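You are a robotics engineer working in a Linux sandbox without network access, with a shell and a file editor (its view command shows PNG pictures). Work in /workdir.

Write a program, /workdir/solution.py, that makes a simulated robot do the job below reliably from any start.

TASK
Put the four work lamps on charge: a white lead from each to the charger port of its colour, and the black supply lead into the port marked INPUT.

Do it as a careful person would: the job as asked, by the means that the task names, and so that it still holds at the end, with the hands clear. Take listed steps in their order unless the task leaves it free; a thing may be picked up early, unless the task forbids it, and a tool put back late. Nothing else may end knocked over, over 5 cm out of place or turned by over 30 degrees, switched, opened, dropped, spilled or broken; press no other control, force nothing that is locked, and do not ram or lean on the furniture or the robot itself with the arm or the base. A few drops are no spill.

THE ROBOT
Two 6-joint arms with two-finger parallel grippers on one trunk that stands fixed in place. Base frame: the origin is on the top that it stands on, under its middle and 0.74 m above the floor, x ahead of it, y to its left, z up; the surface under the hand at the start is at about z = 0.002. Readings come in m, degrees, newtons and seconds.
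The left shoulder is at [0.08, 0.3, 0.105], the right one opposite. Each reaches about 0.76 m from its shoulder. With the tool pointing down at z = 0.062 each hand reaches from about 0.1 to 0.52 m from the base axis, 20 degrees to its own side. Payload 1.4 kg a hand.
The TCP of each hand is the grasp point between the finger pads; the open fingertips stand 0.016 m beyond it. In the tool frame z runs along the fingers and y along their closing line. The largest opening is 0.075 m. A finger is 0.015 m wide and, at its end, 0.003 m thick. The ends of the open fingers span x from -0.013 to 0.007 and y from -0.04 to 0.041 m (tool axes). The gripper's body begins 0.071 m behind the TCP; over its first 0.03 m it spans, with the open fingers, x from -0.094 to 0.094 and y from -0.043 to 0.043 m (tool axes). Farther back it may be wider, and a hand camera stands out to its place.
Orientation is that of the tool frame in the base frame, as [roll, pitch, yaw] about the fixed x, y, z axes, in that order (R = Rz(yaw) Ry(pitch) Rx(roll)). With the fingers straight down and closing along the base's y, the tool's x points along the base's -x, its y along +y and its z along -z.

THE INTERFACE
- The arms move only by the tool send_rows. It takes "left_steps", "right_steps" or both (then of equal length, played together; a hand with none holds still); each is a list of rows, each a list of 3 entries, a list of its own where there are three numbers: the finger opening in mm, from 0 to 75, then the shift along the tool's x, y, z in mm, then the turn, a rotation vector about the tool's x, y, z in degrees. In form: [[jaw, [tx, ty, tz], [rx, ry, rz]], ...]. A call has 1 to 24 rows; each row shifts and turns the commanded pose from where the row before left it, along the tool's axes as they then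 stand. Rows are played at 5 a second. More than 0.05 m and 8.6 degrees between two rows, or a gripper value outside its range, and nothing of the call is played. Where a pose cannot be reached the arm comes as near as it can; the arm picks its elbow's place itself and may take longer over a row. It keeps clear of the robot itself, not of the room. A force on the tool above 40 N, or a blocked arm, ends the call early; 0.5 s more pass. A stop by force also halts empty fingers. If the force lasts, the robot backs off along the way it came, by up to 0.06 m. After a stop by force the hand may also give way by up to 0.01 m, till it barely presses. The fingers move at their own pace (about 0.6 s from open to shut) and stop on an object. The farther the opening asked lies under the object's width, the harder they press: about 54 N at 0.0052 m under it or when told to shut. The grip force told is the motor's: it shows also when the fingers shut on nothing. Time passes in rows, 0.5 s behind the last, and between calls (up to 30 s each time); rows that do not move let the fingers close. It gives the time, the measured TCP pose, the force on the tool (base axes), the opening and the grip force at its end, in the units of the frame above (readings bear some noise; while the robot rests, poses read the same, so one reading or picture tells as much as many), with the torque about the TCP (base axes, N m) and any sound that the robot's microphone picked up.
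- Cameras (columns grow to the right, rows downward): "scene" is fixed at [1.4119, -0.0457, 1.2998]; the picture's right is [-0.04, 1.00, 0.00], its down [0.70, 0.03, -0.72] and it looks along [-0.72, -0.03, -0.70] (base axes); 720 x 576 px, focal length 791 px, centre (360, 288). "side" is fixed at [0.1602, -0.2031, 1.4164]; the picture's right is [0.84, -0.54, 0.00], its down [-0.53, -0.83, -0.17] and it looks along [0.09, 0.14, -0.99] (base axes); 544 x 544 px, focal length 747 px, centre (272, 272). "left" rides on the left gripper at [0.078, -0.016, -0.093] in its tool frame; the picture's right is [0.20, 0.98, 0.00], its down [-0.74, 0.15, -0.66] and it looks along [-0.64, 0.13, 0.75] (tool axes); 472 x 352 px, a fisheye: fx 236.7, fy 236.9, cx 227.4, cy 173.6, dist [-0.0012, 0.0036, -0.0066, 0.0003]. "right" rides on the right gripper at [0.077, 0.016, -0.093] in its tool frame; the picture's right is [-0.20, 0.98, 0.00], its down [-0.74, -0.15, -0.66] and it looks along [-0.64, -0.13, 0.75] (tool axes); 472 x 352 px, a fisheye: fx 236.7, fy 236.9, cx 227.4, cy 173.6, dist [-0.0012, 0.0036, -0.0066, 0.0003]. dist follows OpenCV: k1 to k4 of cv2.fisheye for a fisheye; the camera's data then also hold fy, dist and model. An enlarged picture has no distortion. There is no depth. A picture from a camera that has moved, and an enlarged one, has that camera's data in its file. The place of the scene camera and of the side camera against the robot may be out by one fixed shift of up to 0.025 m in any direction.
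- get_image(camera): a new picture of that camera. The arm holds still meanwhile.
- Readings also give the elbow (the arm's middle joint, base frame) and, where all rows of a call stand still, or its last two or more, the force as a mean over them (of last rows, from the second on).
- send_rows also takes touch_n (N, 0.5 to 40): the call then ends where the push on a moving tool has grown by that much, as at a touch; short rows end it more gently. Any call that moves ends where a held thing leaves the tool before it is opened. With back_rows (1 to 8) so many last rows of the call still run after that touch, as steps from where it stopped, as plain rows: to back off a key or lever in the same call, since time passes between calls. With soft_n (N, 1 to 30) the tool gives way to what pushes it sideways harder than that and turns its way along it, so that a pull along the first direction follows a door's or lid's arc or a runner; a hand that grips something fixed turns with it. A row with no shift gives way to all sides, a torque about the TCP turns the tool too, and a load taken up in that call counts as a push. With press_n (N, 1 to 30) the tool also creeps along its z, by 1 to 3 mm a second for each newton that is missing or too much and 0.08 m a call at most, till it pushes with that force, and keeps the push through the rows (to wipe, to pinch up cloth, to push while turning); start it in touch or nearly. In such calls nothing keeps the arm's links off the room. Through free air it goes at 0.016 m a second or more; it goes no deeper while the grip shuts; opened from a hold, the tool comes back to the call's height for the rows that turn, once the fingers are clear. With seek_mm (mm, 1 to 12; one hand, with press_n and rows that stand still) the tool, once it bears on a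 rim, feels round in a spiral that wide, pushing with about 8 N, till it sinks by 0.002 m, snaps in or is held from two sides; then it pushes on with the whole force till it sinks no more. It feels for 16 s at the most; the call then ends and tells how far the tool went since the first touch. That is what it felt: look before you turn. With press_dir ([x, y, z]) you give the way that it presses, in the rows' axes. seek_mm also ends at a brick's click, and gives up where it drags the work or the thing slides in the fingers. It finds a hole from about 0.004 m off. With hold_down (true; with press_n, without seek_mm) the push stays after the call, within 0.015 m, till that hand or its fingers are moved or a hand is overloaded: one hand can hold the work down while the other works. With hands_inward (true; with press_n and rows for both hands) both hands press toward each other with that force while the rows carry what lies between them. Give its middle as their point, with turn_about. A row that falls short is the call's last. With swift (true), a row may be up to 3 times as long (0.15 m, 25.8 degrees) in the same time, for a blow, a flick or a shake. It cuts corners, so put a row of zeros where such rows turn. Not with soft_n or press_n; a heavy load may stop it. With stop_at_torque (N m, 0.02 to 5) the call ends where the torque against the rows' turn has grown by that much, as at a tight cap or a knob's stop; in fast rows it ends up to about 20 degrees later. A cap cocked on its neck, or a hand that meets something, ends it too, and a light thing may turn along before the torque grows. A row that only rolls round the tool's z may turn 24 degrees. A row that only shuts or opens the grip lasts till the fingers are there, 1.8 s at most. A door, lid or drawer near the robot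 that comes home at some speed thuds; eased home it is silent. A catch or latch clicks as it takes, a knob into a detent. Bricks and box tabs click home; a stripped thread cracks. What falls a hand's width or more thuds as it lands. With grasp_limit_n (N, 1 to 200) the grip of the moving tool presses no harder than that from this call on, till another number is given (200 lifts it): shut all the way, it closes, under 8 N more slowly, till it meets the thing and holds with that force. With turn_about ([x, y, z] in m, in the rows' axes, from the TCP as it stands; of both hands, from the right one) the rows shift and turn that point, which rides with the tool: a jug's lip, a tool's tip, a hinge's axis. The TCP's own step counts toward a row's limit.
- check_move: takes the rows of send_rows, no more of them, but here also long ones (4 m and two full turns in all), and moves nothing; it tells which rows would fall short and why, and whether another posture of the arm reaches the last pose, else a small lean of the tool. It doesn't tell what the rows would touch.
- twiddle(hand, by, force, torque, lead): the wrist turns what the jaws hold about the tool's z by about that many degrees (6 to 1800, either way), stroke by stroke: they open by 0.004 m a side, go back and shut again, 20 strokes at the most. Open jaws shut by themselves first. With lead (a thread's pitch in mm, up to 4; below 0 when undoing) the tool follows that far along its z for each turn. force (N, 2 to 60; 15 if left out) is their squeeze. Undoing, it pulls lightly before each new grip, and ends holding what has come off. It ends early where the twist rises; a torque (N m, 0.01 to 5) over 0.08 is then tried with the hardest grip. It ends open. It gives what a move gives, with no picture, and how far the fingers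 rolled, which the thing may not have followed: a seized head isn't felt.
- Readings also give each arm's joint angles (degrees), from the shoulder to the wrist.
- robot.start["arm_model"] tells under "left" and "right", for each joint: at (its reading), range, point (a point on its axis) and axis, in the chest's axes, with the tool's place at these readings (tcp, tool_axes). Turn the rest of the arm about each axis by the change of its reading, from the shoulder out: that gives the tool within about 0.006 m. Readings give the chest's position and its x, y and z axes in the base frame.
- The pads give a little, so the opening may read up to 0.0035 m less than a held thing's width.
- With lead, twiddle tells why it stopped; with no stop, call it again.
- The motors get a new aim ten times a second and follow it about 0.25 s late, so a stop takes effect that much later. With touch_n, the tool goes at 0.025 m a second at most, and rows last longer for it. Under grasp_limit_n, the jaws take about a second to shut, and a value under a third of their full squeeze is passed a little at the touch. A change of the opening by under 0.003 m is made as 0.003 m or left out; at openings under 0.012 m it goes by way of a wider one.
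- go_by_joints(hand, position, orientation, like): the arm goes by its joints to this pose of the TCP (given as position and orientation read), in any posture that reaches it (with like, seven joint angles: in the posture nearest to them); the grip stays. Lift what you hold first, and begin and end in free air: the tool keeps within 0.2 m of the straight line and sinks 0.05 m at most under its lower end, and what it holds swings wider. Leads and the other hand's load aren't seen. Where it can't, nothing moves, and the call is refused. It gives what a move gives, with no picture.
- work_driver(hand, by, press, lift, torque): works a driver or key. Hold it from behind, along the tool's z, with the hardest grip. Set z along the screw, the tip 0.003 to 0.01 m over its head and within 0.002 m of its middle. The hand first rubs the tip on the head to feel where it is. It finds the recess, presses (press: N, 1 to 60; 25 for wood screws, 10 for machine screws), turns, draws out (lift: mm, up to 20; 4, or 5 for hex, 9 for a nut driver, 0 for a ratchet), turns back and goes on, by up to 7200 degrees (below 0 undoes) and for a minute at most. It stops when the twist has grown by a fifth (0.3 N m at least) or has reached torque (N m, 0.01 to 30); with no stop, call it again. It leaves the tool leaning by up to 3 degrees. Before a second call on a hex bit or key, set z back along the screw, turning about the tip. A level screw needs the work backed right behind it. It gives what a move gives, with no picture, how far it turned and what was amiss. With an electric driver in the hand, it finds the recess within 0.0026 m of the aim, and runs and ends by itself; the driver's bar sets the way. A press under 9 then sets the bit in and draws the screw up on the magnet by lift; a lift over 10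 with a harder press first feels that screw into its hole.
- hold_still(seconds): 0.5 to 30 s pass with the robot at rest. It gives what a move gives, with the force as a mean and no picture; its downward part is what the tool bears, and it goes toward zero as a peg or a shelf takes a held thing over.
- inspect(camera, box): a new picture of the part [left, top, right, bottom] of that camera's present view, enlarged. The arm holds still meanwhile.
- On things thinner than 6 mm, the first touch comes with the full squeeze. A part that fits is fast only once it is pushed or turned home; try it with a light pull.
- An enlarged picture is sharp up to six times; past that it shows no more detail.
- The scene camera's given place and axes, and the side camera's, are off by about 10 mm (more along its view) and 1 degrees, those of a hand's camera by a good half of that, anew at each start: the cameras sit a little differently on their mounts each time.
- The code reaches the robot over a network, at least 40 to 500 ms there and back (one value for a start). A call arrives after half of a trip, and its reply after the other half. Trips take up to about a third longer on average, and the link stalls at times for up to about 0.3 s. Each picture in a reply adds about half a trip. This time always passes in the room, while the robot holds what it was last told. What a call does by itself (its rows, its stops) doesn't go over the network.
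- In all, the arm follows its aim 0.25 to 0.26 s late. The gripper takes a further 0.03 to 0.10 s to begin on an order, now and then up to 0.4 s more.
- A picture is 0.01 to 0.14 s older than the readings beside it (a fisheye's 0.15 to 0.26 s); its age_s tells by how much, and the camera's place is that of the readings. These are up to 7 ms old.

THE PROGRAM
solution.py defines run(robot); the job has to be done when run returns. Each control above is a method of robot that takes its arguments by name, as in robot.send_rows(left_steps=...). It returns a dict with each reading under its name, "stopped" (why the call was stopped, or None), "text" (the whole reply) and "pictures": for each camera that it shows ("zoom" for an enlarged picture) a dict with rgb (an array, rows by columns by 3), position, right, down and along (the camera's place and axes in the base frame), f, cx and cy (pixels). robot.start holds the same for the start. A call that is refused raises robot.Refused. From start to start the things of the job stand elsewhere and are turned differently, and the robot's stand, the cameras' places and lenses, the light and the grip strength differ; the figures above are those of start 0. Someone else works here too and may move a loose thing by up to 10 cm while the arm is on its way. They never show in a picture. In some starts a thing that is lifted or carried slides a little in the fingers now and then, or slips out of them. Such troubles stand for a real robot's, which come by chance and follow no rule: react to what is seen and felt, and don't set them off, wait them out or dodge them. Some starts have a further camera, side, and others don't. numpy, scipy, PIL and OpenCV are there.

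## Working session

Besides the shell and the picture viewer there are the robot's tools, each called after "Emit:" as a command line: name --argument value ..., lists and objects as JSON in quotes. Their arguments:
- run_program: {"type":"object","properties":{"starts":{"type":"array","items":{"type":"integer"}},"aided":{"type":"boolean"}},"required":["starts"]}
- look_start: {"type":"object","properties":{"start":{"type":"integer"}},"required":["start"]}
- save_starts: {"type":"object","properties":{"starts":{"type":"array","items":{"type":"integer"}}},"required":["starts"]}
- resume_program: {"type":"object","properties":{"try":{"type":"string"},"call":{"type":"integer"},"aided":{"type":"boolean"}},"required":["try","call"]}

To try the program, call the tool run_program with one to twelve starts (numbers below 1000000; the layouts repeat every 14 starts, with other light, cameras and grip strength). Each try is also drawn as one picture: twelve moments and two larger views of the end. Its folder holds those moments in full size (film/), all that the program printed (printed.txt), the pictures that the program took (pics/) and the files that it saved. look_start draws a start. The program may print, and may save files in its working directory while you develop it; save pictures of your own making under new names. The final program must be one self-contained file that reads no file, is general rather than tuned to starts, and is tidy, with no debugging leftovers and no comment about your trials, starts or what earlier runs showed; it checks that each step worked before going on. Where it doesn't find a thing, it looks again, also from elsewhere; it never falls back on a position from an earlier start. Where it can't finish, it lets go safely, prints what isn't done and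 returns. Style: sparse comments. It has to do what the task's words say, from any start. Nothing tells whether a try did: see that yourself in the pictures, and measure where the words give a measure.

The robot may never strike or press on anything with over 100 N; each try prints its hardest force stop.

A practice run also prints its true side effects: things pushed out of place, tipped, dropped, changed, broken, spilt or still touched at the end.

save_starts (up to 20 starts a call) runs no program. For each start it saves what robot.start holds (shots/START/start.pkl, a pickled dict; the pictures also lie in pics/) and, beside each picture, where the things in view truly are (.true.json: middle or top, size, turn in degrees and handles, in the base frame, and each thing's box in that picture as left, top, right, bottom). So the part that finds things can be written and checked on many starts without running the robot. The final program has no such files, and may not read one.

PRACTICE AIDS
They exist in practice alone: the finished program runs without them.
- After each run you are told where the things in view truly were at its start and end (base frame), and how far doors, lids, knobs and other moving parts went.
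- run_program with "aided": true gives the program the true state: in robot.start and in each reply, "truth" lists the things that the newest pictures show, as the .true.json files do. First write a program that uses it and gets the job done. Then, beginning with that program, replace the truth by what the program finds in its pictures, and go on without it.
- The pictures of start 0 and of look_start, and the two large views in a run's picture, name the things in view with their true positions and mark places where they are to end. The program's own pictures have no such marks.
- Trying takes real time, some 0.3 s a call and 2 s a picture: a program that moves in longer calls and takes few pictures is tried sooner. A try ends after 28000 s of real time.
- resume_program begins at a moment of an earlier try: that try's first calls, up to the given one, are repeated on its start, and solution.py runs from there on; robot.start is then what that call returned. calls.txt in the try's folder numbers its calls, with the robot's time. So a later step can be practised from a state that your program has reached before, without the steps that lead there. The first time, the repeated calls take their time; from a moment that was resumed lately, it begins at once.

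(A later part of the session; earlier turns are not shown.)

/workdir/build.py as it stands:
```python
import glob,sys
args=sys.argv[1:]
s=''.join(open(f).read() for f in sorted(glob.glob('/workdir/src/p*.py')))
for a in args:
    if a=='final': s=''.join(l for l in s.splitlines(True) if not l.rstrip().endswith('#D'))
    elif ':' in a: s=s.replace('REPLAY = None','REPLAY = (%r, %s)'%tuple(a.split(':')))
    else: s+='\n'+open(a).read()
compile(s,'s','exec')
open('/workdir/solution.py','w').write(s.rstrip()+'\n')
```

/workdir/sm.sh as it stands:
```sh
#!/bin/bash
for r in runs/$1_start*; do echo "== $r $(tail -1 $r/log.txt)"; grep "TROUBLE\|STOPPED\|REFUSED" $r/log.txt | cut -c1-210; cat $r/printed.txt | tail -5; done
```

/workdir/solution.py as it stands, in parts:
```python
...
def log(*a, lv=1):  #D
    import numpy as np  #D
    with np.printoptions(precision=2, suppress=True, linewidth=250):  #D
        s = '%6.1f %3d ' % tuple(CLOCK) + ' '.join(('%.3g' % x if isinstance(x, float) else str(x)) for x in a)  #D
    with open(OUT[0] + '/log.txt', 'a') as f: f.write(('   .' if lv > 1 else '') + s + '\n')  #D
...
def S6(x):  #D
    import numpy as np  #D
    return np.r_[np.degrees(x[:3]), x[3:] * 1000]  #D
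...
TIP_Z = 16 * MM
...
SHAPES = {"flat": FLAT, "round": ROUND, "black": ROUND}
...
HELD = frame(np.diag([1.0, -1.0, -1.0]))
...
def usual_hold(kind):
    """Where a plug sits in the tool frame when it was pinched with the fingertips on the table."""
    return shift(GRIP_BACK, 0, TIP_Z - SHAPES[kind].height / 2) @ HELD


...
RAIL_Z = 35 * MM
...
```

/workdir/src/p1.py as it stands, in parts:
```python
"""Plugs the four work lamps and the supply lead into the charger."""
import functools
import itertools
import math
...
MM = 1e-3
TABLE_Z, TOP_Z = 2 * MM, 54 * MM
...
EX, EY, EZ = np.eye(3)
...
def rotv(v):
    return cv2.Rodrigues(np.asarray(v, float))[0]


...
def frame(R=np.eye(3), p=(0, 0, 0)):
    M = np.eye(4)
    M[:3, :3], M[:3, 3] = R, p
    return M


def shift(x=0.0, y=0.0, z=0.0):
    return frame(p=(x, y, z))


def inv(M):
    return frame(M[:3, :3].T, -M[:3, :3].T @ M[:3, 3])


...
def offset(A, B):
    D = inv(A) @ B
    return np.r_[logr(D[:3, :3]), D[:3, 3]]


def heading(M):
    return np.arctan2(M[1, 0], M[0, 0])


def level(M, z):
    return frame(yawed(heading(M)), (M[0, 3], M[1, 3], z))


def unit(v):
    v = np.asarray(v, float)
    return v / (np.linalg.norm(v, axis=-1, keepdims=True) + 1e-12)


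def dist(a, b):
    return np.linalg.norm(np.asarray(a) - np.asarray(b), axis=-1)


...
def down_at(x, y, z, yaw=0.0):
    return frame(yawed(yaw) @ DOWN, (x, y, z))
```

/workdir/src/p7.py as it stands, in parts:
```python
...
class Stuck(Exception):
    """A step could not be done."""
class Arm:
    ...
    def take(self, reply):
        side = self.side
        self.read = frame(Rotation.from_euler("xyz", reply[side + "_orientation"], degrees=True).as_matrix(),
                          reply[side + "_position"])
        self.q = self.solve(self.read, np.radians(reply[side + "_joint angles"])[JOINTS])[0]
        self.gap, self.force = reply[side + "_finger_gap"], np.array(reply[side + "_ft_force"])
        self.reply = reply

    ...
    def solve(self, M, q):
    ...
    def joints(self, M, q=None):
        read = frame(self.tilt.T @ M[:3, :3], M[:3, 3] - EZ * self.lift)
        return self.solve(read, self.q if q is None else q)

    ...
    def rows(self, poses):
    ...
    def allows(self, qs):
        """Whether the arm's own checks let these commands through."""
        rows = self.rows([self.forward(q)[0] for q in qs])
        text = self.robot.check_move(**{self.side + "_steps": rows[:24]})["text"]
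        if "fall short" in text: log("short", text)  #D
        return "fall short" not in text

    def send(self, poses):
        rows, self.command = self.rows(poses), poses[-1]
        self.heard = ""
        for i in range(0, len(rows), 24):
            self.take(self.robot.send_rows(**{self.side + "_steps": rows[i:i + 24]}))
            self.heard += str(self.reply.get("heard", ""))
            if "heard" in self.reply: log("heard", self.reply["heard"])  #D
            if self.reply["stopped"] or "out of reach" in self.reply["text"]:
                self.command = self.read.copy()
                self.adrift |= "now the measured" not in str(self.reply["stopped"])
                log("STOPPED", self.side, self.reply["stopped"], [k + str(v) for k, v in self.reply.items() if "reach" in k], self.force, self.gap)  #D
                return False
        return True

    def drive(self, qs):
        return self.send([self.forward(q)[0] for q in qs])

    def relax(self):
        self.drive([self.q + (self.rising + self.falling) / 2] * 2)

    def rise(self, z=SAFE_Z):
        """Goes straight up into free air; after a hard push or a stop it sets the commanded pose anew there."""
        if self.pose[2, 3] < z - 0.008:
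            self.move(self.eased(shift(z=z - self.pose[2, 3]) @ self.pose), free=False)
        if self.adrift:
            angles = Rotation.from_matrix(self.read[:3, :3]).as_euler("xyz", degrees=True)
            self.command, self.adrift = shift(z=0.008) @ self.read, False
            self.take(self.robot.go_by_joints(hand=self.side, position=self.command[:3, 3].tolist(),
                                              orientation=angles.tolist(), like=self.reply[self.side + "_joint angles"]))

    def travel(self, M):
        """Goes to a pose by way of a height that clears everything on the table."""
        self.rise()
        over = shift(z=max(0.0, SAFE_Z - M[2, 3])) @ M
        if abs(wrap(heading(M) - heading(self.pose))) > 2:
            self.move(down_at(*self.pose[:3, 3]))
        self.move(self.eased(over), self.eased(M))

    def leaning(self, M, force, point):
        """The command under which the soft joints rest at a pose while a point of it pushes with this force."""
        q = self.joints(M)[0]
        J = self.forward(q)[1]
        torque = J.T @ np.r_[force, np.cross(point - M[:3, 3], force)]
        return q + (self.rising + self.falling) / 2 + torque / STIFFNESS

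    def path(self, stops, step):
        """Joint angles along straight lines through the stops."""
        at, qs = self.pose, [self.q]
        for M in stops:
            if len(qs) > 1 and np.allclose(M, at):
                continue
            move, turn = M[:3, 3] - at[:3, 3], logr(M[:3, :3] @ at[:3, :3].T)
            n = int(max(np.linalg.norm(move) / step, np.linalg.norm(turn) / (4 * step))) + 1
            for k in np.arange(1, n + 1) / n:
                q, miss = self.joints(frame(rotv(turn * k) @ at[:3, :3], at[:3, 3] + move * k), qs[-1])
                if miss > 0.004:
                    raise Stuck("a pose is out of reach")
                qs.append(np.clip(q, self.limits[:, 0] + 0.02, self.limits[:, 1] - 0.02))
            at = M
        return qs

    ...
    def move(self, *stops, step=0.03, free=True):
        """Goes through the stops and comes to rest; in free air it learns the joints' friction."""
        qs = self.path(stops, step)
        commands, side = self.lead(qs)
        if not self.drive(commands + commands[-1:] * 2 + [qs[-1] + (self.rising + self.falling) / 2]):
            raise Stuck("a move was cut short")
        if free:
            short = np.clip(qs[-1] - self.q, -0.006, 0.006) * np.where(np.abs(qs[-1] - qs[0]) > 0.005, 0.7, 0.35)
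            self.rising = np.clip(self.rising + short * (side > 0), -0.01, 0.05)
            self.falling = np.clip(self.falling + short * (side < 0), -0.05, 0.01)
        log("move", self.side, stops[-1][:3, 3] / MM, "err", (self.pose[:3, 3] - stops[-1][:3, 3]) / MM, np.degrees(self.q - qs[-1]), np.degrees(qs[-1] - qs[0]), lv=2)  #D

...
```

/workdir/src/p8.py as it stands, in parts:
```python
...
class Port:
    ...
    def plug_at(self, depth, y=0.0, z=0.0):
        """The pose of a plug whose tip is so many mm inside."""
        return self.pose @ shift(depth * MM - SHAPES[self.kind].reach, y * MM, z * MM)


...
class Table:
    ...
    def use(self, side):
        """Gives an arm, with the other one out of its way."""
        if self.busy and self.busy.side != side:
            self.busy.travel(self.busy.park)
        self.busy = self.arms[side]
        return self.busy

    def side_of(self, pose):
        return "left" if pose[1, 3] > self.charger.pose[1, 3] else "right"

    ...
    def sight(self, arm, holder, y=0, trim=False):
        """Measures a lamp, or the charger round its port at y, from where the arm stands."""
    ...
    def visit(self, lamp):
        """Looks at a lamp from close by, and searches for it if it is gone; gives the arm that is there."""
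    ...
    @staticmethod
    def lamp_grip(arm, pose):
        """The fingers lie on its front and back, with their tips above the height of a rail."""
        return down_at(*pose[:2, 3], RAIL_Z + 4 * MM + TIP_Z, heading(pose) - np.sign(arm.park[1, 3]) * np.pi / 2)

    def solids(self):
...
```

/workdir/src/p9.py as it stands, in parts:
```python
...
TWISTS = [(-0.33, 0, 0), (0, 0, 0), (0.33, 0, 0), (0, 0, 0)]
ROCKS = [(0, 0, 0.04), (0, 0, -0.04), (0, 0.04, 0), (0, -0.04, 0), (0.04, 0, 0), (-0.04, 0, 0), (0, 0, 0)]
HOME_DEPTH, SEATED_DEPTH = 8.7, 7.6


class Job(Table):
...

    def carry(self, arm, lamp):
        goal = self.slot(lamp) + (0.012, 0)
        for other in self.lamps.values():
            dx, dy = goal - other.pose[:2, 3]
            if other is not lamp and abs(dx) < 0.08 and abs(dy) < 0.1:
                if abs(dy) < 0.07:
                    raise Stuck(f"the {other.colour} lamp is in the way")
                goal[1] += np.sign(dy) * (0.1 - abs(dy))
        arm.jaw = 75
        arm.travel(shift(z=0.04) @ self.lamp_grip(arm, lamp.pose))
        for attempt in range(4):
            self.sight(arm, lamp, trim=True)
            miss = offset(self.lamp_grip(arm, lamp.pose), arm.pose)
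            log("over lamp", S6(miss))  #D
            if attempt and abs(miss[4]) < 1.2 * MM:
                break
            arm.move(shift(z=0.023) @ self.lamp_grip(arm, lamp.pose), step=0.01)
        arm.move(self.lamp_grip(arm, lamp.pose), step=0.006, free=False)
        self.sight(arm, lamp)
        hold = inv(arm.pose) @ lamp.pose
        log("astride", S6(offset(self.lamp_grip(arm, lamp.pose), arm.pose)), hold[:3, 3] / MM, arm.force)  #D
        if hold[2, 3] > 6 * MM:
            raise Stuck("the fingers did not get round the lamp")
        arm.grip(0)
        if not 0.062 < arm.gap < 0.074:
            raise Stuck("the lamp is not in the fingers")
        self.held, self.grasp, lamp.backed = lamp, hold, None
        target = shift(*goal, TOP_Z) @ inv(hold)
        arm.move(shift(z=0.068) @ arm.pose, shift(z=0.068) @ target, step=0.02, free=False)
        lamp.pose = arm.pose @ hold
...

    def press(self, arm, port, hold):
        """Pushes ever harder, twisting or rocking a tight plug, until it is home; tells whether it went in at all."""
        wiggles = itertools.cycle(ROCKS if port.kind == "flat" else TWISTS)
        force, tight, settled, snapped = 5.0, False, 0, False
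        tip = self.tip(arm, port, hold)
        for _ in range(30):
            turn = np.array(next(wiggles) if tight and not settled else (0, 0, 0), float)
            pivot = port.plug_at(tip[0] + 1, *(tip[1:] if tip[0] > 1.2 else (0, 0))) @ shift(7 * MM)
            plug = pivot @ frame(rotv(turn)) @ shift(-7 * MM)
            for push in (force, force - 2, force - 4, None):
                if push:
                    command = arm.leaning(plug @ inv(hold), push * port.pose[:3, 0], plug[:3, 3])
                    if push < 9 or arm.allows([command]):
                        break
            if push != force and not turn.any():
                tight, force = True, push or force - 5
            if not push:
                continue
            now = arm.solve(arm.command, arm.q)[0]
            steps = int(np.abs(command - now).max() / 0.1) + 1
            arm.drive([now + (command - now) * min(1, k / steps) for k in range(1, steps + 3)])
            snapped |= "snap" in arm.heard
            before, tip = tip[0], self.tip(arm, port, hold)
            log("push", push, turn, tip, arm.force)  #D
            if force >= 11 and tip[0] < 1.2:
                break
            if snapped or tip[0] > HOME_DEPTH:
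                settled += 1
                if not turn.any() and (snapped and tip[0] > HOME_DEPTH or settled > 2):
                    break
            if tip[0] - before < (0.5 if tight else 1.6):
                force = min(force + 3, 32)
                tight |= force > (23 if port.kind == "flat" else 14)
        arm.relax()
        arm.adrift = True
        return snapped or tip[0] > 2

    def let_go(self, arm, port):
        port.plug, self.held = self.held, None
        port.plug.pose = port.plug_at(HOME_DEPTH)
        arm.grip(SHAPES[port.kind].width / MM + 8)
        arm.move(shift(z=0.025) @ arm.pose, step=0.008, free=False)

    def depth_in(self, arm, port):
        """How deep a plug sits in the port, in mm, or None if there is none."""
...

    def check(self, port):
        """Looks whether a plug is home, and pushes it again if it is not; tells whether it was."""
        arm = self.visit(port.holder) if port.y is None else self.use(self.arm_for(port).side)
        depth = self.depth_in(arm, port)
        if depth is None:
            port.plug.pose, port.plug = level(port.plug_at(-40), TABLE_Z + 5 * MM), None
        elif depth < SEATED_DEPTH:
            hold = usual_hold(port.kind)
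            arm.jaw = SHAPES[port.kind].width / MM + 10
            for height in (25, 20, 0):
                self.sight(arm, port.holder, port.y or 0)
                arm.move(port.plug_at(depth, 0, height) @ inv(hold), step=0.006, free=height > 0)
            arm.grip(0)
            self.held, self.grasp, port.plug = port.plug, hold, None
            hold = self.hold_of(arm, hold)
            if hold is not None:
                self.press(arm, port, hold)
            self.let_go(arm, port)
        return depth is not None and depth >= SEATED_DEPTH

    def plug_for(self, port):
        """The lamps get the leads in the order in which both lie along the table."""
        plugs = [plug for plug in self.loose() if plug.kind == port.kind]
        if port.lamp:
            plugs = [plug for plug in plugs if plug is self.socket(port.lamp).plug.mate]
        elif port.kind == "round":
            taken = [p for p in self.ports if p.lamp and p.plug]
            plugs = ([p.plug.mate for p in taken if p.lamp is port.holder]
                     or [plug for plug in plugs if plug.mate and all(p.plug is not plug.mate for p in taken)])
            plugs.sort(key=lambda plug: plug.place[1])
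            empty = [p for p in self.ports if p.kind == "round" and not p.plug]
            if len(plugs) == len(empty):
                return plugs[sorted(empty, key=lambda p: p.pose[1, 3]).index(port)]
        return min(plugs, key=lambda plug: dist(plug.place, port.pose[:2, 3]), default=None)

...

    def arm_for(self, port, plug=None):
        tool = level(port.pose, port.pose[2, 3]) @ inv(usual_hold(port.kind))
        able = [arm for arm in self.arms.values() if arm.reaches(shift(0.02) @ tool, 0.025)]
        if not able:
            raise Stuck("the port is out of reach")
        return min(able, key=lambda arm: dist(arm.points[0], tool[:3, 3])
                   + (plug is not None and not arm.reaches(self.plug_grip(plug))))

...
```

```bash
cd /workdir && rm -rf old/src_c5 && cp -r src old/src_c5 && python - <<'EOF'
import re
def sub(path, old, new):
    s = open(path).read()
    assert s.count(old) == 1, (path, s.count(old), old[:60])
    open(path, 'w').write(s.replace(old, new))
p7, p8, p9 = 'src/p7.py', 'src/p8.py', 'src/p9.py'
s = open(p7).read()
a, b = s.index('    def send(self, poses):'), s.index('    def drive(self, qs):')
s = s[:a] + '''    def send(self, poses):
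        """Plays the commands; tells whether all of them were let through."""
        rows, self.command, self.heard, whole = self.rows(poses), poses[-1], "", True
        for i in range(0, len(rows), 24):
            self.take(self.robot.send_rows(**{self.side + "_steps": rows[i:i + 24]}))
            self.heard += str(self.reply.get("heard", ""))
            if "heard" in self.reply: log("heard", self.reply["heard"])  #D
            if self.reply["stopped"] or "out of reach" in self.reply["text"]: log("STOPPED", self.side, self.reply["stopped"], [k[40:] + str(v) for k, v in self.reply.items() if "reach" in k], self.force, self.gap)  #D
            if self.reply["stopped"]:
                self.command = self.read.copy()
                self.adrift |= "now the measured" not in str(self.reply["stopped"])
                return False
            if "out of reach" in self.reply["text"]:
                self.adrift, whole = True, False
        return whole

''' + s[b:]
a, b = s.index('        if self.adrift:\n            angles'), s.index('    def travel(self, M):')
s = s[:a] + '''        if self.adrift:
            pose = shift(z=0.008) @ self.read
            angles = Rotation.from_matrix(pose[:3, :3]).as_euler("xyz", degrees=True).tolist()
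            with contextlib.suppress(self.robot.Refused):
                self.take(self.robot.go_by_joints(hand=self.side, position=pose[:3, 3].tolist(), orientation=angles,
                                                  like=self.reply[self.side + "_joint angles"]))
                self.command, self.adrift = pose, False

''' + s[b:]
open(p7, 'w').write(s)
sub('src/p1.py', 'import functools\n', 'import contextlib\nimport functools\n')
sub(p7, '''    def path(self, stops, step):''', '''    def bear(self, M, force, point):
        """Pushes like that, unless the command would come too near the robot's body or a joint's end."""
        now, goal = self.solve(self.command, self.q)[0], self.leaning(M, force, point)
        steps = int(np.abs(goal - now).max() / 0.1) + 1
        qs = [now + (goal - now) * k / steps for k in range(1, steps + 1)]
        if np.linalg.norm(force) > 9 and not self.allows(qs + [self.leaning(M, force + 0.7 * unit(force), point)]):
            return False
        self.drive(qs + [goal] * 2)
        return True

    def path(self, stops, step):''')
sub(p7, '''        if not self.drive(commands + commands[-1:] * 2 + [qs[-1] + (self.rising + self.falling) / 2]):
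            raise Stuck("a move was cut short")
        if free:
''', '''        whole = self.drive(commands + commands[-1:] * 2 + [qs[-1] + (self.rising + self.falling) / 2])
        miss = dist(self.pose[:3, 3], stops[-1][:3, 3])
        self.adrift |= free and miss > 0.015
        if not whole and (self.reply["stopped"] or miss > 0.008):
            raise Stuck("a move was cut short")
        if free and whole:
''')
# lamps
sub(p9, '''        arm.jaw = 75
        arm.travel(shift(z=0.04) @ self.lamp_grip(arm, lamp.pose))
        for attempt in range(4):
            self.sight(arm, lamp, trim=True)
            miss = offset(self.lamp_grip(arm, lamp.pose), arm.pose)
            log("over lamp", S6(miss))  #D
            if attempt and abs(miss[4]) < 1.2 * MM:
                break
            arm.move(shift(z=0.023) @ self.lamp_grip(arm, lamp.pose), step=0.01)
        arm.move(self.lamp_grip(arm, lamp.pose), step=0.006, free=False)
        self.sight(arm, lamp)
        hold = inv(arm.pose) @ lamp.pose
        log("astride", S6(offset(self.lamp_grip(arm, lamp.pose), arm.pose)), hold[:3, 3] / MM, arm.force)  #D
''', '''        aside = self.free_grip(arm, lamp)
        arm.jaw = 75
        arm.travel(shift(z=0.04) @ self.lamp_grip(arm, lamp.pose, aside))
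        for attempt in range(4):
            self.sight(arm, lamp, trim=True)
            grip = self.lamp_grip(arm, lamp.pose, aside)
            log("over lamp", aside, S6(offset(grip, arm.pose)))  #D
            if attempt and abs(offset(grip, arm.pose)[4]) < 1.2 * MM:
                break
            arm.move(shift(z=0.023) @ grip, step=0.01)
        arm.move(grip, step=0.006, free=False)
        self.sight(arm, lamp)
        hold = inv(arm.pose) @ lamp.pose
        log("astride", S6(offset(self.lamp_grip(arm, lamp.pose, aside), arm.pose)), hold[:3, 3] / MM, arm.force)  #D
''')
sub(p9, '''    def carry(self, arm, lamp):''', '''    def free_grip(self, arm, lamp):
        """How far off its middle a lamp has to be gripped for the arm to stay clear of the robot's body."""
        for play, aside in itertools.product((5 * MM, 0), (0, 0.013, -0.013, 0.024)):
            grip = self.lamp_grip(arm, lamp.pose, aside)
            poses = [grip @ shift(x * play, y * play, play) for x, y in ((1, 0), (0, 1), (-1, 0), (0, -1))]
            if arm.allows([arm.joints(pose)[0] for pose in poses]):
                return aside
        raise Stuck(f"the {lamp.colour} lamp is out of reach")

    def carry(self, arm, lamp):''')
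sub(p8, '''    def lamp_grip(arm, pose):
        """The fingers lie on its front and back, with their tips above the height of a rail."""
        return down_at(*pose[:2, 3], RAIL_Z + 4 * MM + TIP_Z, heading(pose) - np.sign(arm.park[1, 3]) * np.pi / 2)
''', '''    def lamp_grip(arm, pose, aside=0.0):
        """The fingers lie on its front and back, with their tips above the height of a rail."""
        yaw = heading(pose) - np.sign(arm.park[1, 3]) * np.pi / 2
        return down_at(*pose[:2, 3], RAIL_Z + 4 * MM + TIP_Z, yaw) @ shift(aside)
''')
s = open(p9).read()
a, b = s.index('    def press(self, arm, port, hold):'), s.index('    def let_go(self, arm, port):')
s = s[:a] + '''    def press(self, arm, port, hold):
        """Pushes ever harder, twisting or rocking a tight plug, until it is home; tells whether it went in at all."""
        wiggles = itertools.cycle(ROCKS if port.kind == "flat" else TWISTS)
        force, tight, settled, snapped = 5 if self.held else 8, False, 0, False
        tip = self.tip(arm, port, hold)
        for _ in range(24):
            turn = np.array(next(wiggles) if tight and not settled else (0, 0, 0), float)
            pivot = port.plug_at(tip[0] + 1, *(tip[1:] if tip[0] > 1.2 else (0, 0))) @ shift(7 * MM)
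            plug = pivot @ frame(rotv(turn)) @ shift(-7 * MM)
            push = force
            while not arm.bear(plug @ inv(hold), push * port.pose[:3, 0], plug[:3, 3]):
                push, tight = push - 1.5, True
            force = force if turn.any() else push
            snapped |= "snap" in arm.heard
            before, tip = tip[0], self.tip(arm, port, hold)
            log("push", "%.0f" % push, turn, tip, arm.force)  #D
            if force >= 11 and tip[0] < 1.2:
                break
            if snapped or tip[0] > HOME_DEPTH:
                settled += 1
                if not turn.any() and (snapped and tip[0] > HOME_DEPTH or settled > 2):
                    break
            if tip[0] - before < (0.5 if tight else 1.6):
                force = min(force + 3, push + 4.5, 32)
                tight |= force > (14 if port.kind != "flat" else 17 if self.held else 23)
                if tight and not settled and port.kind == "flat" and self.held and tip[0] > FIRM_DEPTH + 0.7:
                    break
        arm.relax()
        arm.adrift = True
        return snapped or tip[0] > 2

''' + s[b:]
a, b = s.index('    def check(self, port):'), s.index('    def plug_for(self, port):')
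s = s[:a] + '''    def descend(self, arm, port, depth, hold):
        for height in (28, 21, 0):
            self.sight(arm, port.holder, port.y or 0)
            arm.move(port.plug_at(depth, 0, height) @ inv(hold), step=0.006, free=height > 0)

    def push_again(self, arm, port, depth):
        arm.jaw = SHAPES[port.kind].width / MM + 10
        self.descend(arm, port, depth, usual_hold(port.kind))
        arm.grip(0)
        self.sight(arm, port.holder, port.y or 0)
        self.held, self.grasp, port.plug = port.plug, inv(arm.pose) @ port.plug_at(depth), None
        self.press(arm, port, self.grasp)
        self.let_go(arm, port)

    def push_from_behind(self, arm, port, depth):
        """A gripped flat plug can jam; pushed by its back, with the fingers astride the cord, it does not."""
        arm.jaw = 16
        self.descend(arm, port, depth - 4, BEHIND)
        arm.grip(8)
        self.sight(arm, port.holder)
        arm.move(port.plug_at(depth - 0.5) @ inv(BEHIND), step=0.006, free=False)
        self.press(arm, port, BEHIND)
        arm.move(shift(0.005) @ arm.pose, step=0.008, free=False)
        arm.grip(14)

    def check(self, port):
        """Looks whether a plug is home, and pushes it again if it is not; tells whether it was."""
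        arm = self.visit(port.holder) if port.y is None else self.use(self.arm_for(port).side)
        depth = self.depth_in(arm, port)
        if depth is None:
            port.plug.pose, port.plug = level(port.plug_at(-40), TABLE_Z + 5 * MM), None
            return False
        if depth < SEATED_DEPTH:
            push = self.push_from_behind if port.kind == "flat" and depth > FIRM_DEPTH else self.push_again
            push(arm, port, depth)
        return depth >= SEATED_DEPTH

''' + s[b:]
open(p9, 'w').write(s)
sub(p9, 'self.sight(arm, port.holder)\n        arm.move(port.plug_at(depth - 0.5)', 'self.sight(arm, port.holder, port.y)\n        arm.move(port.plug_at(depth - 0.5)')
sub(p9, 'HOME_DEPTH, SEATED_DEPTH = 8.7, 7.6\n', '''HOME_DEPTH, SEATED_DEPTH, FIRM_DEPTH = 8.7, 7.6, 2.8
BEHIND = shift(7.2 * MM, 0, TIP_Z - 12 * MM) @ frame(rotv(EY * -0.06)) @ shift(28 * MM) @ HELD
''')
sub(p9, '''    def arm_for(self, port, plug=None):
''', '''    def arm_for(self, port, plug=None):
        if port.y is None:
            return self.arms[self.side_of(port.holder.pose)]
''')
sub(p9, "        arm = self.visit(port.holder) if port.y is None else self.use(self.arm_for(port).side)\n", "        arm = self.visit(port.holder) if port.y is None else self.use(self.arm_for(port).side)\n")
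EOF
python build.py && python -c "import ast;ast.parse(open('solution.py').read())"
```

```text
(no output)
```

Emit:
run_program --starts '[32,28,29,34,36,39,40,41]'

```text
start 32: the program ran to its end; ended at 1063 s after 726 calls; force stops 0; side effects: none; picture: runs/025_start32/film.png
truly, at the start (base frame, m): white lead middle [0.417, -0.486, 0.004]; white flat plug middle [0.33, -0.431, 0.007], turned 66.0 degrees; white round plug middle [0.304, -0.475, 0.007], turned 73.0 degrees; white lead middle [0.405, -0.38, 0.004]; white flat plug middle [0.326, -0.307, 0.007], turned 59.0 degrees; white round plug middle [0.299, -0.353, 0.007], turned 62.0 degrees; white lead middle [0.419, 0.008, 0.004]; white flat plug middle [0.315, -0.024, 0.007], turned 93.0 degrees; white round plug middle [0.312, 0.03, 0.007], turned 93.0 degrees; white lead middle [0.331, 0.128, 0.004]; white flat plug middle [0.241, 0.066, 0.007], turned 110.0 degrees; white round plug middle [0.222, 0.117, 0.007], turned 110.0 degrees; black supply lead middle [0.348, -0.124, 0.004]; black round plug middle [0.297, -0.184, 0.007], turned 86.0 degrees; lantern deck middle [0.382, 0.368, 0.028], turned 82.0 degrees; led board middle [0.211, 0.282, 0.043], turned 90.0 degrees
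truly, at the end (base frame, m): white lead middle [0.331, -0.378, 0.013]; white flat plug middle [0.234, -0.279, 0.027], turned 91.0 degrees; white round plug middle [0.233, -0.479, 0.028], turned 91.0 degrees; white lead middle [0.331, -0.297, 0.014]; white flat plug middle [0.234, -0.183, 0.028], turned 90.0 degrees; white round plug middle [0.242, -0.397, 0.028], turned 72.0 degrees; white lead middle [0.325, -0.129, 0.015]; white flat plug middle [0.234, -0.247, 0.028], turned 90.0 degrees; white round plug middle [0.233, -0.012, 0.028], turned 90.0 degrees; white lead middle [0.319, -0.016, 0.014]; white flat plug middle [0.234, -0.151, 0.028], turned 90.0 degrees; white round plug middle [0.234, 0.108, 0.028], turned 90.0 degrees; black supply lead middle [0.321, -0.145, 0.008]; black round plug middle [0.233, -0.215, 0.028], turned 91.0 degrees; lantern deck middle [0.382, 0.368, 0.028], turned 82.0 degrees; led board middle [0.211, 0.282, 0.043], turned 90.0 degrees

start 28: the program ran to its end; ended at 1183 s after 743 calls; force stops 0; side effects: none; picture: runs/025_start28/film.png
truly, at the start (base frame, m): white lead middle [0.456, -0.433, 0.003]; white flat plug middle [0.363, -0.376, 0.007], turned 73.0 degrees; white round plug middle [0.347, -0.427, 0.007], turned 73.0 degrees; white lead middle [0.434, -0.193, 0.004]; white flat plug middle [0.33, -0.228, 0.007], turned 123.0 degrees; white round plug middle [0.359, -0.274, 0.007], turned 123.0 degrees; white lead middle [0.42, 0.056, 0.004]; white flat plug middle [0.313, 0.078, 0.007], turned 64.0 degrees; white round plug middle [0.336, 0.127, 0.007], turned 64.0 degrees; white lead middle [0.491, 0.221, 0.002]; white flat plug middle [0.387, 0.188, 0.007], turned 93.0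 degrees; white round plug middle [0.384, 0.242, 0.007], turned 93.0 degrees; black supply lead middle [0.353, -0.018, 0.004]; black round plug middle [0.308, -0.081, 0.007], turned 92.0 degrees; lantern deck middle [0.382, 0.468, 0.028], turned 82.0 degrees; yellow work lamp middle [0.205, -0.259, 0.028], turned 95.0 degrees
truly, at the end (base frame, m): white lead middle [0.331, -0.281, 0.014]; white flat plug middle [0.234, -0.179, 0.028], turned 90.0 degrees; white round plug middle [0.233, -0.38, 0.028], turned 90.0 degrees; white lead middle [0.334, -0.173, 0.013]; white flat plug middle [0.234, -0.083, 0.028], turned 90.0 degrees; white round plug middle [0.233, -0.261, 0.028], turned 90.0 degrees; white lead middle [0.325, -0.028, 0.015]; white flat plug middle [0.234, -0.147, 0.028], turned 90.0 degrees; white round plug middle [0.233, 0.089, 0.028], turned 90.0 degrees; white lead middle [0.321, 0.077, 0.014]; white flat plug middle [0.234, -0.051, 0.028], turned 90.0 degrees; white round plug middle [0.233, 0.203, 0.028], turned 90.0 degrees; black supply lead middle [0.321, -0.049, 0.008]; black round plug middle [0.233, -0.115, 0.028], turned 90.0 degrees; lantern deck middle [0.382, 0.468, 0.028], turned 82.0 degrees; led board middle [0.211, 0.382, 0.043], turned 90.0 degrees

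start 29: the program ran to its end; ended at 962 s after 691 calls; force stops 0; side effects: none; picture: runs/025_start29/film.png
truly, at the start (base frame, m): white lead middle [0.456, -0.355, 0.004]; white flat plug middle [0.348, -0.374, 0.007], turned 115.0 degrees; white round plug middle [0.37, -0.423, 0.007], turned 115.0 degrees; white lead middle [0.411, -0.257, 0.004]; white flat plug middle [0.303, -0.268, 0.007], turned 110.0 degrees; white round plug middle [0.321, -0.319, 0.007], turned 110.0 degrees; white lead middle [0.502, 0.06, 0.001]; white flat plug middle [0.395, 0.037, 0.007], turned 88.0 degrees; white round plug middle [0.397, 0.091, 0.007], turned 88.0 degrees; white lead middle [0.395, 0.246, 0.004]; white flat plug middle [0.3, 0.193, 0.007], turned 105.0 degrees; white round plug middle [0.286, 0.245, 0.007], turned 105.0 degrees; black supply lead middle [0.353, -0.036, 0.004]; black round plug middle [0.321, -0.144, 0.007], turned 91.0 degrees; lantern deck middle [0.382, 0.468, 0.028], turned 82.0 degrees; yellow work lamp middle [0.208, -0.271, 0.028], turned 95.0 degrees
truly, at the end (base frame, m): white lead middle [0.33, -0.285, 0.014]; white flat plug middle [0.234, -0.179, 0.028], turned 90.0 degrees; white round plug middle [0.233, -0.388, 0.028], turned 90.0 degrees; white lead middle [0.335, -0.173, 0.013]; white flat plug middle [0.234, -0.083, 0.028], turned 90.0 degrees; white round plug middle [0.235, -0.264, 0.028], turned 94.0 degrees; white lead middle [0.325, -0.027, 0.014]; white flat plug middle [0.234, -0.147, 0.028], turned 90.0 degrees; white round plug middle [0.233, 0.091, 0.028], turned 90.0 degrees; white lead middle [0.323, 0.073, 0.014]; white flat plug middle [0.234, -0.051, 0.028], turned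 90.0 degrees; white round plug middle [0.233, 0.194, 0.028], turned 90.0 degrees; black supply lead middle [0.322, -0.035, 0.008]; black round plug middle [0.233, -0.115, 0.028], turned 90.0 degrees; lantern deck middle [0.382, 0.468, 0.028], turned 82.0 degrees; led board middle [0.211, 0.382, 0.043], turned 90.0 degrees

start 34: the program ran to its end; ended at 889 s after 686 calls; force stops 0; side effects: none; picture: runs/025_start34/film.png
truly, at the start (base frame, m): white lead middle [0.465, -0.351, 0.004]; white flat plug middle [0.356, -0.327, 0.007], turned 97.0 degrees; white round plug middle [0.362, -0.381, 0.007], turned 95.0 degrees; white lead middle [0.449, -0.243, 0.004]; white flat plug middle [0.362, -0.182, 0.007], turned 69.0 degrees; white round plug middle [0.338, -0.23, 0.007], turned 74.0 degrees; white lead middle [0.395, 0.051, 0.004]; white flat plug middle [0.289, 0.076, 0.007], turned 62.0 degrees; white round plug middle [0.313, 0.124, 0.007], turned 62.0 degrees; white lead middle [0.48, 0.187, 0.003]; white flat plug middle [0.372, 0.201, 0.007], turned 68.0 degrees; white round plug middle [0.392, 0.251, 0.007], turned 68.0 degrees; black supply lead middle [0.352, -0.035, 0.004]; black round plug middle [0.314, -0.138, 0.007], turned 98.0 degrees; lantern deck middle [0.382, 0.468, 0.028], turned 82.0 degrees; yellow work lamp middle [0.216, -0.259, 0.028], turned 92.0 degrees
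truly, at the end (base frame, m): white lead middle [0.331, -0.28, 0.014]; white flat plug middle [0.234, -0.179, 0.028], turned 90.0 degrees; white round plug middle [0.233, -0.378, 0.028], turned 90.0 degrees; white lead middle [0.334, -0.175, 0.013]; white flat plug middle [0.234, -0.084, 0.029], turned 86.0 degrees; white round plug middle [0.233, -0.26, 0.028], turned 90.0 degrees; white lead middle [0.324, -0.026, 0.016]; white flat plug middle [0.234, -0.147, 0.028], turned 90.0 degrees; white round plug middle [0.233, 0.095, 0.028], turned 90.0 degrees; white lead middle [0.319, 0.08, 0.014]; white flat plug middle [0.234, -0.051, 0.027], turned 90.0 degrees; white round plug middle [0.233, 0.211, 0.028], turned 89.0 degrees; black supply lead middle [0.321, -0.04, 0.008]; black round plug middle [0.233, -0.115, 0.028], turned 90.0 degrees; lantern deck middle [0.382, 0.468, 0.028], turned 82.0 degrees; led board middle [0.211, 0.382, 0.043], turned 90.0 degrees

start 36: the program ran to its end; ended at 864 s after 670 calls; force stops 0; side effects: none; picture: runs/025_start36/film.png
truly, at the start (base frame, m): white lead middle [0.455, -0.302, 0.004]; white flat plug middle [0.348, -0.324, 0.007], turned 116.0 degrees; white round plug middle [0.372, -0.373, 0.007], turned 116.0 degrees; white lead middle [0.388, -0.166, 0.004]; white flat plug middle [0.279, -0.167, 0.007], turned 105.0 degrees; white round plug middle [0.292, -0.22, 0.007], turned 105.0 degrees; white lead middle [0.432, 0.063, 0.004]; white flat plug middle [0.327, 0.092, 0.007], turned 61.0 degrees; white round plug middle [0.353, 0.139, 0.007], turned 61.0 degrees; white lead middle [0.391, 0.208, 0.004]; white flat plug middle [0.286, 0.178, 0.007], turned 91.0 degrees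; white round plug middle [0.285, 0.232, 0.007], turned 91.0 degrees; black supply lead middle [0.348, -0.029, 0.004]; black round plug middle [0.298, -0.103, 0.007], turned 83.0 degrees; lantern deck middle [0.382, 0.468, 0.028], turned 82.0 degrees; led board middle [0.211, 0.382, 0.043], turned 90.0 degrees
truly, at the end (base frame, m): white lead middle [0.33, -0.284, 0.014]; white flat plug middle [0.234, -0.179, 0.028], turned 90.0 degrees; white round plug middle [0.233, -0.387, 0.028], turned 90.0 degrees; white lead middle [0.335, -0.17, 0.013]; white flat plug middle [0.234, -0.083, 0.028], turned 90.0 degrees; white round plug middle [0.234, -0.259, 0.028], turned 93.0 degrees; white lead middle [0.325, -0.029, 0.016]; white flat plug middle [0.234, -0.147, 0.028], turned 90.0 degrees; white round plug middle [0.233, 0.089, 0.028], turned 90.0 degrees; white lead middle [0.321, 0.078, 0.014]; white flat plug middle [0.234, -0.051, 0.028], turned 90.0 degrees; white round plug middle [0.234, 0.207, 0.028], turned 89.0 degrees; black supply lead middle [0.322, -0.042, 0.008]; black round plug middle [0.234, -0.116, 0.028], turned 87.0 degrees; lantern deck middle [0.382, 0.468, 0.028], turned 82.0 degrees; led board middle [0.211, 0.382, 0.043], turned 90.0 degrees

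start 39: the program ran to its end; ended at 812 s after 631 calls; force stops 0; side effects: none; picture: runs/025_start39/film.png
truly, at the start (base frame, m): white lead middle [0.433, -0.331, 0.004]; white flat plug middle [0.324, -0.346, 0.007], turned 112.0 degrees; white round plug middle [0.344, -0.396, 0.007], turned 112.0 degrees; white lead middle [0.409, -0.21, 0.004]; white flat plug middle [0.303, -0.182, 0.007], turned 89.0 degrees; white round plug middle [0.302, -0.236, 0.007], turned 89.0 degrees; white lead middle [0.485, 0.078, 0.003]; white flat plug middle [0.379, 0.05, 0.007], turned 91.0 degrees; white round plug middle [0.378, 0.104, 0.007], turned 91.0 degrees; white lead middle [0.393, 0.275, 0.004]; white flat plug middle [0.316, 0.197, 0.007], turned 121.0 degrees; white round plug middle [0.288, 0.243, 0.007], turned 121.0 degrees; black supply lead middle [0.34, -0.041, 0.004]; black round plug middle [0.281, -0.133, 0.007], turned 83.0 degrees; lantern deck middle [0.382, 0.468, 0.028], turned 82.0 degrees; led board middle [0.211, 0.382, 0.043], turned 90.0 degrees
truly, at the end (base frame, m): white lead middle [0.332, -0.278, 0.014]; white flat plug middle [0.234, -0.179, 0.028], turned 90.0 degrees; white round plug middle [0.233, -0.374, 0.027], turned 91.0 degrees; white lead middle [0.335, -0.17, 0.013]; white flat plug middle [0.234, -0.083, 0.028], turned 90.0 degrees; white round plug middle [0.234, -0.254, 0.027], turned 91.0 degrees; white lead middle [0.322, -0.022, 0.015]; white flat plug middle [0.234, -0.147, 0.028], turned 90.0 degrees; white round plug middle [0.233, 0.102, 0.028], turned 90.0 degrees; white lead middle [0.323, 0.073, 0.013]; white flat plug middle [0.234, -0.051, 0.027], turned 90.0 degrees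; white round plug middle [0.233, 0.197, 0.027], turned 89.0 degrees; black supply lead middle [0.322, -0.036, 0.008]; black round plug middle [0.233, -0.115, 0.028], turned 90.0 degrees; lantern deck middle [0.382, 0.468, 0.028], turned 82.0 degrees; led board middle [0.211, 0.382, 0.043], turned 90.0 degrees

start 40: the program ran to its end; ended at 1140 s after 874 calls; force stops 0; side effects: none; picture: runs/025_start40/film.png
truly, at the start (base frame, m): white lead middle [0.467, -0.361, 0.004]; white flat plug middle [0.359, -0.351, 0.007], turned 99.0 degrees; white round plug middle [0.367, -0.404, 0.007], turned 99.0 degrees; white lead middle [0.451, -0.24, 0.004]; white flat plug middle [0.348, -0.204, 0.007], turned 85.0 degrees; white round plug middle [0.343, -0.258, 0.007], turned 85.0 degrees; white lead middle [0.46, 0.005, 0.004]; white flat plug middle [0.352, -0.008, 0.007], turned 83.0 degrees; white round plug middle [0.358, 0.046, 0.007], turned 83.0 degrees; white lead middle [0.46, 0.17, 0.004]; white flat plug middle [0.351, 0.158, 0.007], turned 82.0 degrees; white round plug middle [0.359, 0.212, 0.007], turned 82.0 degrees; black supply lead middle [0.34, -0.03, 0.005]; black round plug middle [0.274, -0.091, 0.007], turned 94.0 degrees; lantern deck middle [0.382, 0.468, 0.028], turned 82.0 degrees; yellow work lamp middle [0.188, -0.252, 0.028], turned 96.0 degrees
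truly, at the end (base frame, m): white lead middle [0.33, -0.283, 0.014]; white flat plug middle [0.234, -0.179, 0.028], turned 90.0 degrees; white round plug middle [0.233, -0.384, 0.028], turned 90.0 degrees; white lead middle [0.335, -0.17, 0.013]; white flat plug middle [0.234, -0.084, 0.028], turned 86.0 degrees; white round plug middle [0.233, -0.252, 0.028], turned 91.0 degrees; white lead middle [0.36, 0.013, 0.013]; white flat plug middle [0.325, -0.04, 0.016], turned 72.0 degrees; white round plug middle [0.233, 0.095, 0.028], turned 89.0 degrees; white lead middle [0.32, 0.08, 0.015]; white flat plug middle [0.234, -0.051, 0.028], turned 91.0 degrees; white round plug middle [0.233, 0.208, 0.028], turned 89.0 degrees; black supply lead middle [0.304, -0.076, 0.02]; black round plug middle [0.234, -0.115, 0.028], turned 90.0 degrees; lantern deck middle [0.382, 0.468, 0.028], turned 82.0 degrees; yellow work lamp middle [0.185, -0.253, 0.028], turned 90.0 degrees
Not plugged in: green port (last trouble: a plug is not where it lay)

start 41: the program ran to its end; ended at 989 s after 693 calls; force stops 0; side effects: none; picture: runs/025_start41/film.png
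truly, at the start (base frame, m): white lead middle [0.43, -0.339, 0.004]; white flat plug middle [0.324, -0.363, 0.007], turned 117.0 degrees; white round plug middle [0.348, -0.411, 0.007], turned 117.0 degrees; white lead middle [0.426, -0.222, 0.004]; white flat plug middle [0.325, -0.182, 0.007], turned 83.0 degrees; white round plug middle [0.318, -0.236, 0.007], turned 83.0 degrees; white lead middle [0.489, -0.002, 0.003]; white flat plug middle [0.387, 0.036, 0.007], turned 55.0 degrees; white round plug middle [0.418, 0.081, 0.007], turned 55.0 degrees; white lead middle [0.437, 0.243, 0.004]; white flat plug middle [0.349, 0.178, 0.007], turned 112.0 degrees; white round plug middle [0.329, 0.229, 0.007], turned 112.0 degrees; black supply lead middle [0.344, -0.029, 0.004]; black round plug middle [0.287, -0.099, 0.007], turned 85.0 degrees; lantern deck middle [0.382, 0.468, 0.028], turned 82.0 degrees; yellow work lamp middle [0.215, -0.265, 0.028], turned 88.0 degrees
truly, at the end (base frame, m): white lead middle [0.331, -0.281, 0.014]; white flat plug middle [0.234, -0.179, 0.028], turned 90.0 degrees; white round plug middle [0.233, -0.38, 0.028], turned 90.0 degrees; white lead middle [0.338, -0.165, 0.013]; white flat plug middle [0.234, -0.083, 0.028], turned 90.0 degrees; white round plug middle [0.238, -0.248, 0.028], turned 94.0 degrees; white lead middle [0.322, -0.021, 0.015]; white flat plug middle [0.234, -0.147, 0.027], turned 90.0 degrees; white round plug middle [0.233, 0.105, 0.028], turned 90.0 degrees; white lead middle [0.321, 0.076, 0.014]; white flat plug middle [0.234, -0.051, 0.028], turned 90.0 degrees; white round plug middle [0.233, 0.202, 0.027], turned 89.0 degrees; black supply lead middle [0.322, -0.043, 0.007]; black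 round plug middle [0.233, -0.115, 0.027], turned 90.0 degrees; lantern deck middle [0.382, 0.468, 0.028], turned 82.0 degrees; led board middle [0.211, 0.382, 0.043], turned 90.0 degrees
```

```bash
cd /workdir; ./sm.sh 025 | grep -v "was blocked" | uniq -c -f2 | cut -c1-200 | head -90
```

```text
      1 == runs/025_start28 1182.8 743 END []
      1 == runs/025_start29  961.9 691 END []
      1  464.6 309 STOPPED right None ["ar as the arm canrow 3 (row 3: the arm would meet the robot's body; short by 0.013 m and 6.0 degrees)"] [7.8 1.  0.8] 0.0085
      1  828.5 589 TROUBLE serve a plug shifted in the fingers serve/insert/line_up
      1 == runs/025_start32 1063.1 726 END []
      1  421.2 243 STOPPED right None ["ar as the arm canrow 1 (row 1: the arm would meet the robot's body; short by 0.005 m and 4.0 degrees)"] [13.9 -3.8  1.2] 0.0085
      1  433.3 253 STOPPED right None ['ar as the arm canrow 2 (row 2: joint 4 at its end (1 is at the shoulder); short by 0.006 m and 6.0 degrees)'] [11.5  4.1 15.5] 0.0733
      1  433.3 253 TROUBLE serve a move was cut short serve/confirm/check/visit/travel/rise/move
      1  434.6 254 STOPPED right None ['ar as the arm canrow 2 (row 2: joint 4 at its end (1 is at the shoulder); short by 0.003 m and 6.0 degrees)'] [11.5  2.7 24.1] 0.0723
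      2  435.8 256 REFUSED go_by_joints it found no way there; nothing moved
      1 == runs/025_start34  889.1 686 END []
      1 == runs/025_start36  863.8 670 END []
      1  265.3 164 STOPPED right None ["ar as the arm canrow 3 (row 3: the arm would meet the robot's body; short by 0.009 m and 4.0 degrees)"] [ 8.1  0.6 -2.1] 0.0087
      1 == runs/025_start39  812.2 631 END []
      1 == runs/025_start40 1139.9 874 END ['green port']
      1  419.4 358 TROUBLE serve a plug shifted in the fingers serve/insert/line_up
      2  534.2 431 TROUBLE serve a plug could not be gripped well serve/fetch
      3  958.6 785 TROUBLE serve a plug is not where it lay serve/fetch/pick/refind
      1 Not plugged in: green port (last trouble: a plug is not where it lay)
      1 == runs/025_start41  988.8 693 END []
      1  358.4 209 STOPPED right None ["ar as the arm canrow 3 (row 3: the arm would meet the robot's body; short by 0.006 m and 3.0 degrees)"] [ 6.1  2.  -1.3] 0.0085
      1  361.1 214 STOPPED right None ["ar as the arm canrow 1 (row 1: the arm would meet the robot's body; short by 0.008 m and 3.0 degrees)"] [11.4 -1.7 -2.5] 0.0085
      1  370.9 228 STOPPED right None ["ar as the arm canrow 3 (row 3: the arm would meet the robot's body; short by 0.016 m and 8.0 degrees)"] [ 5.1  0.9 -1.3] 0.0085
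```

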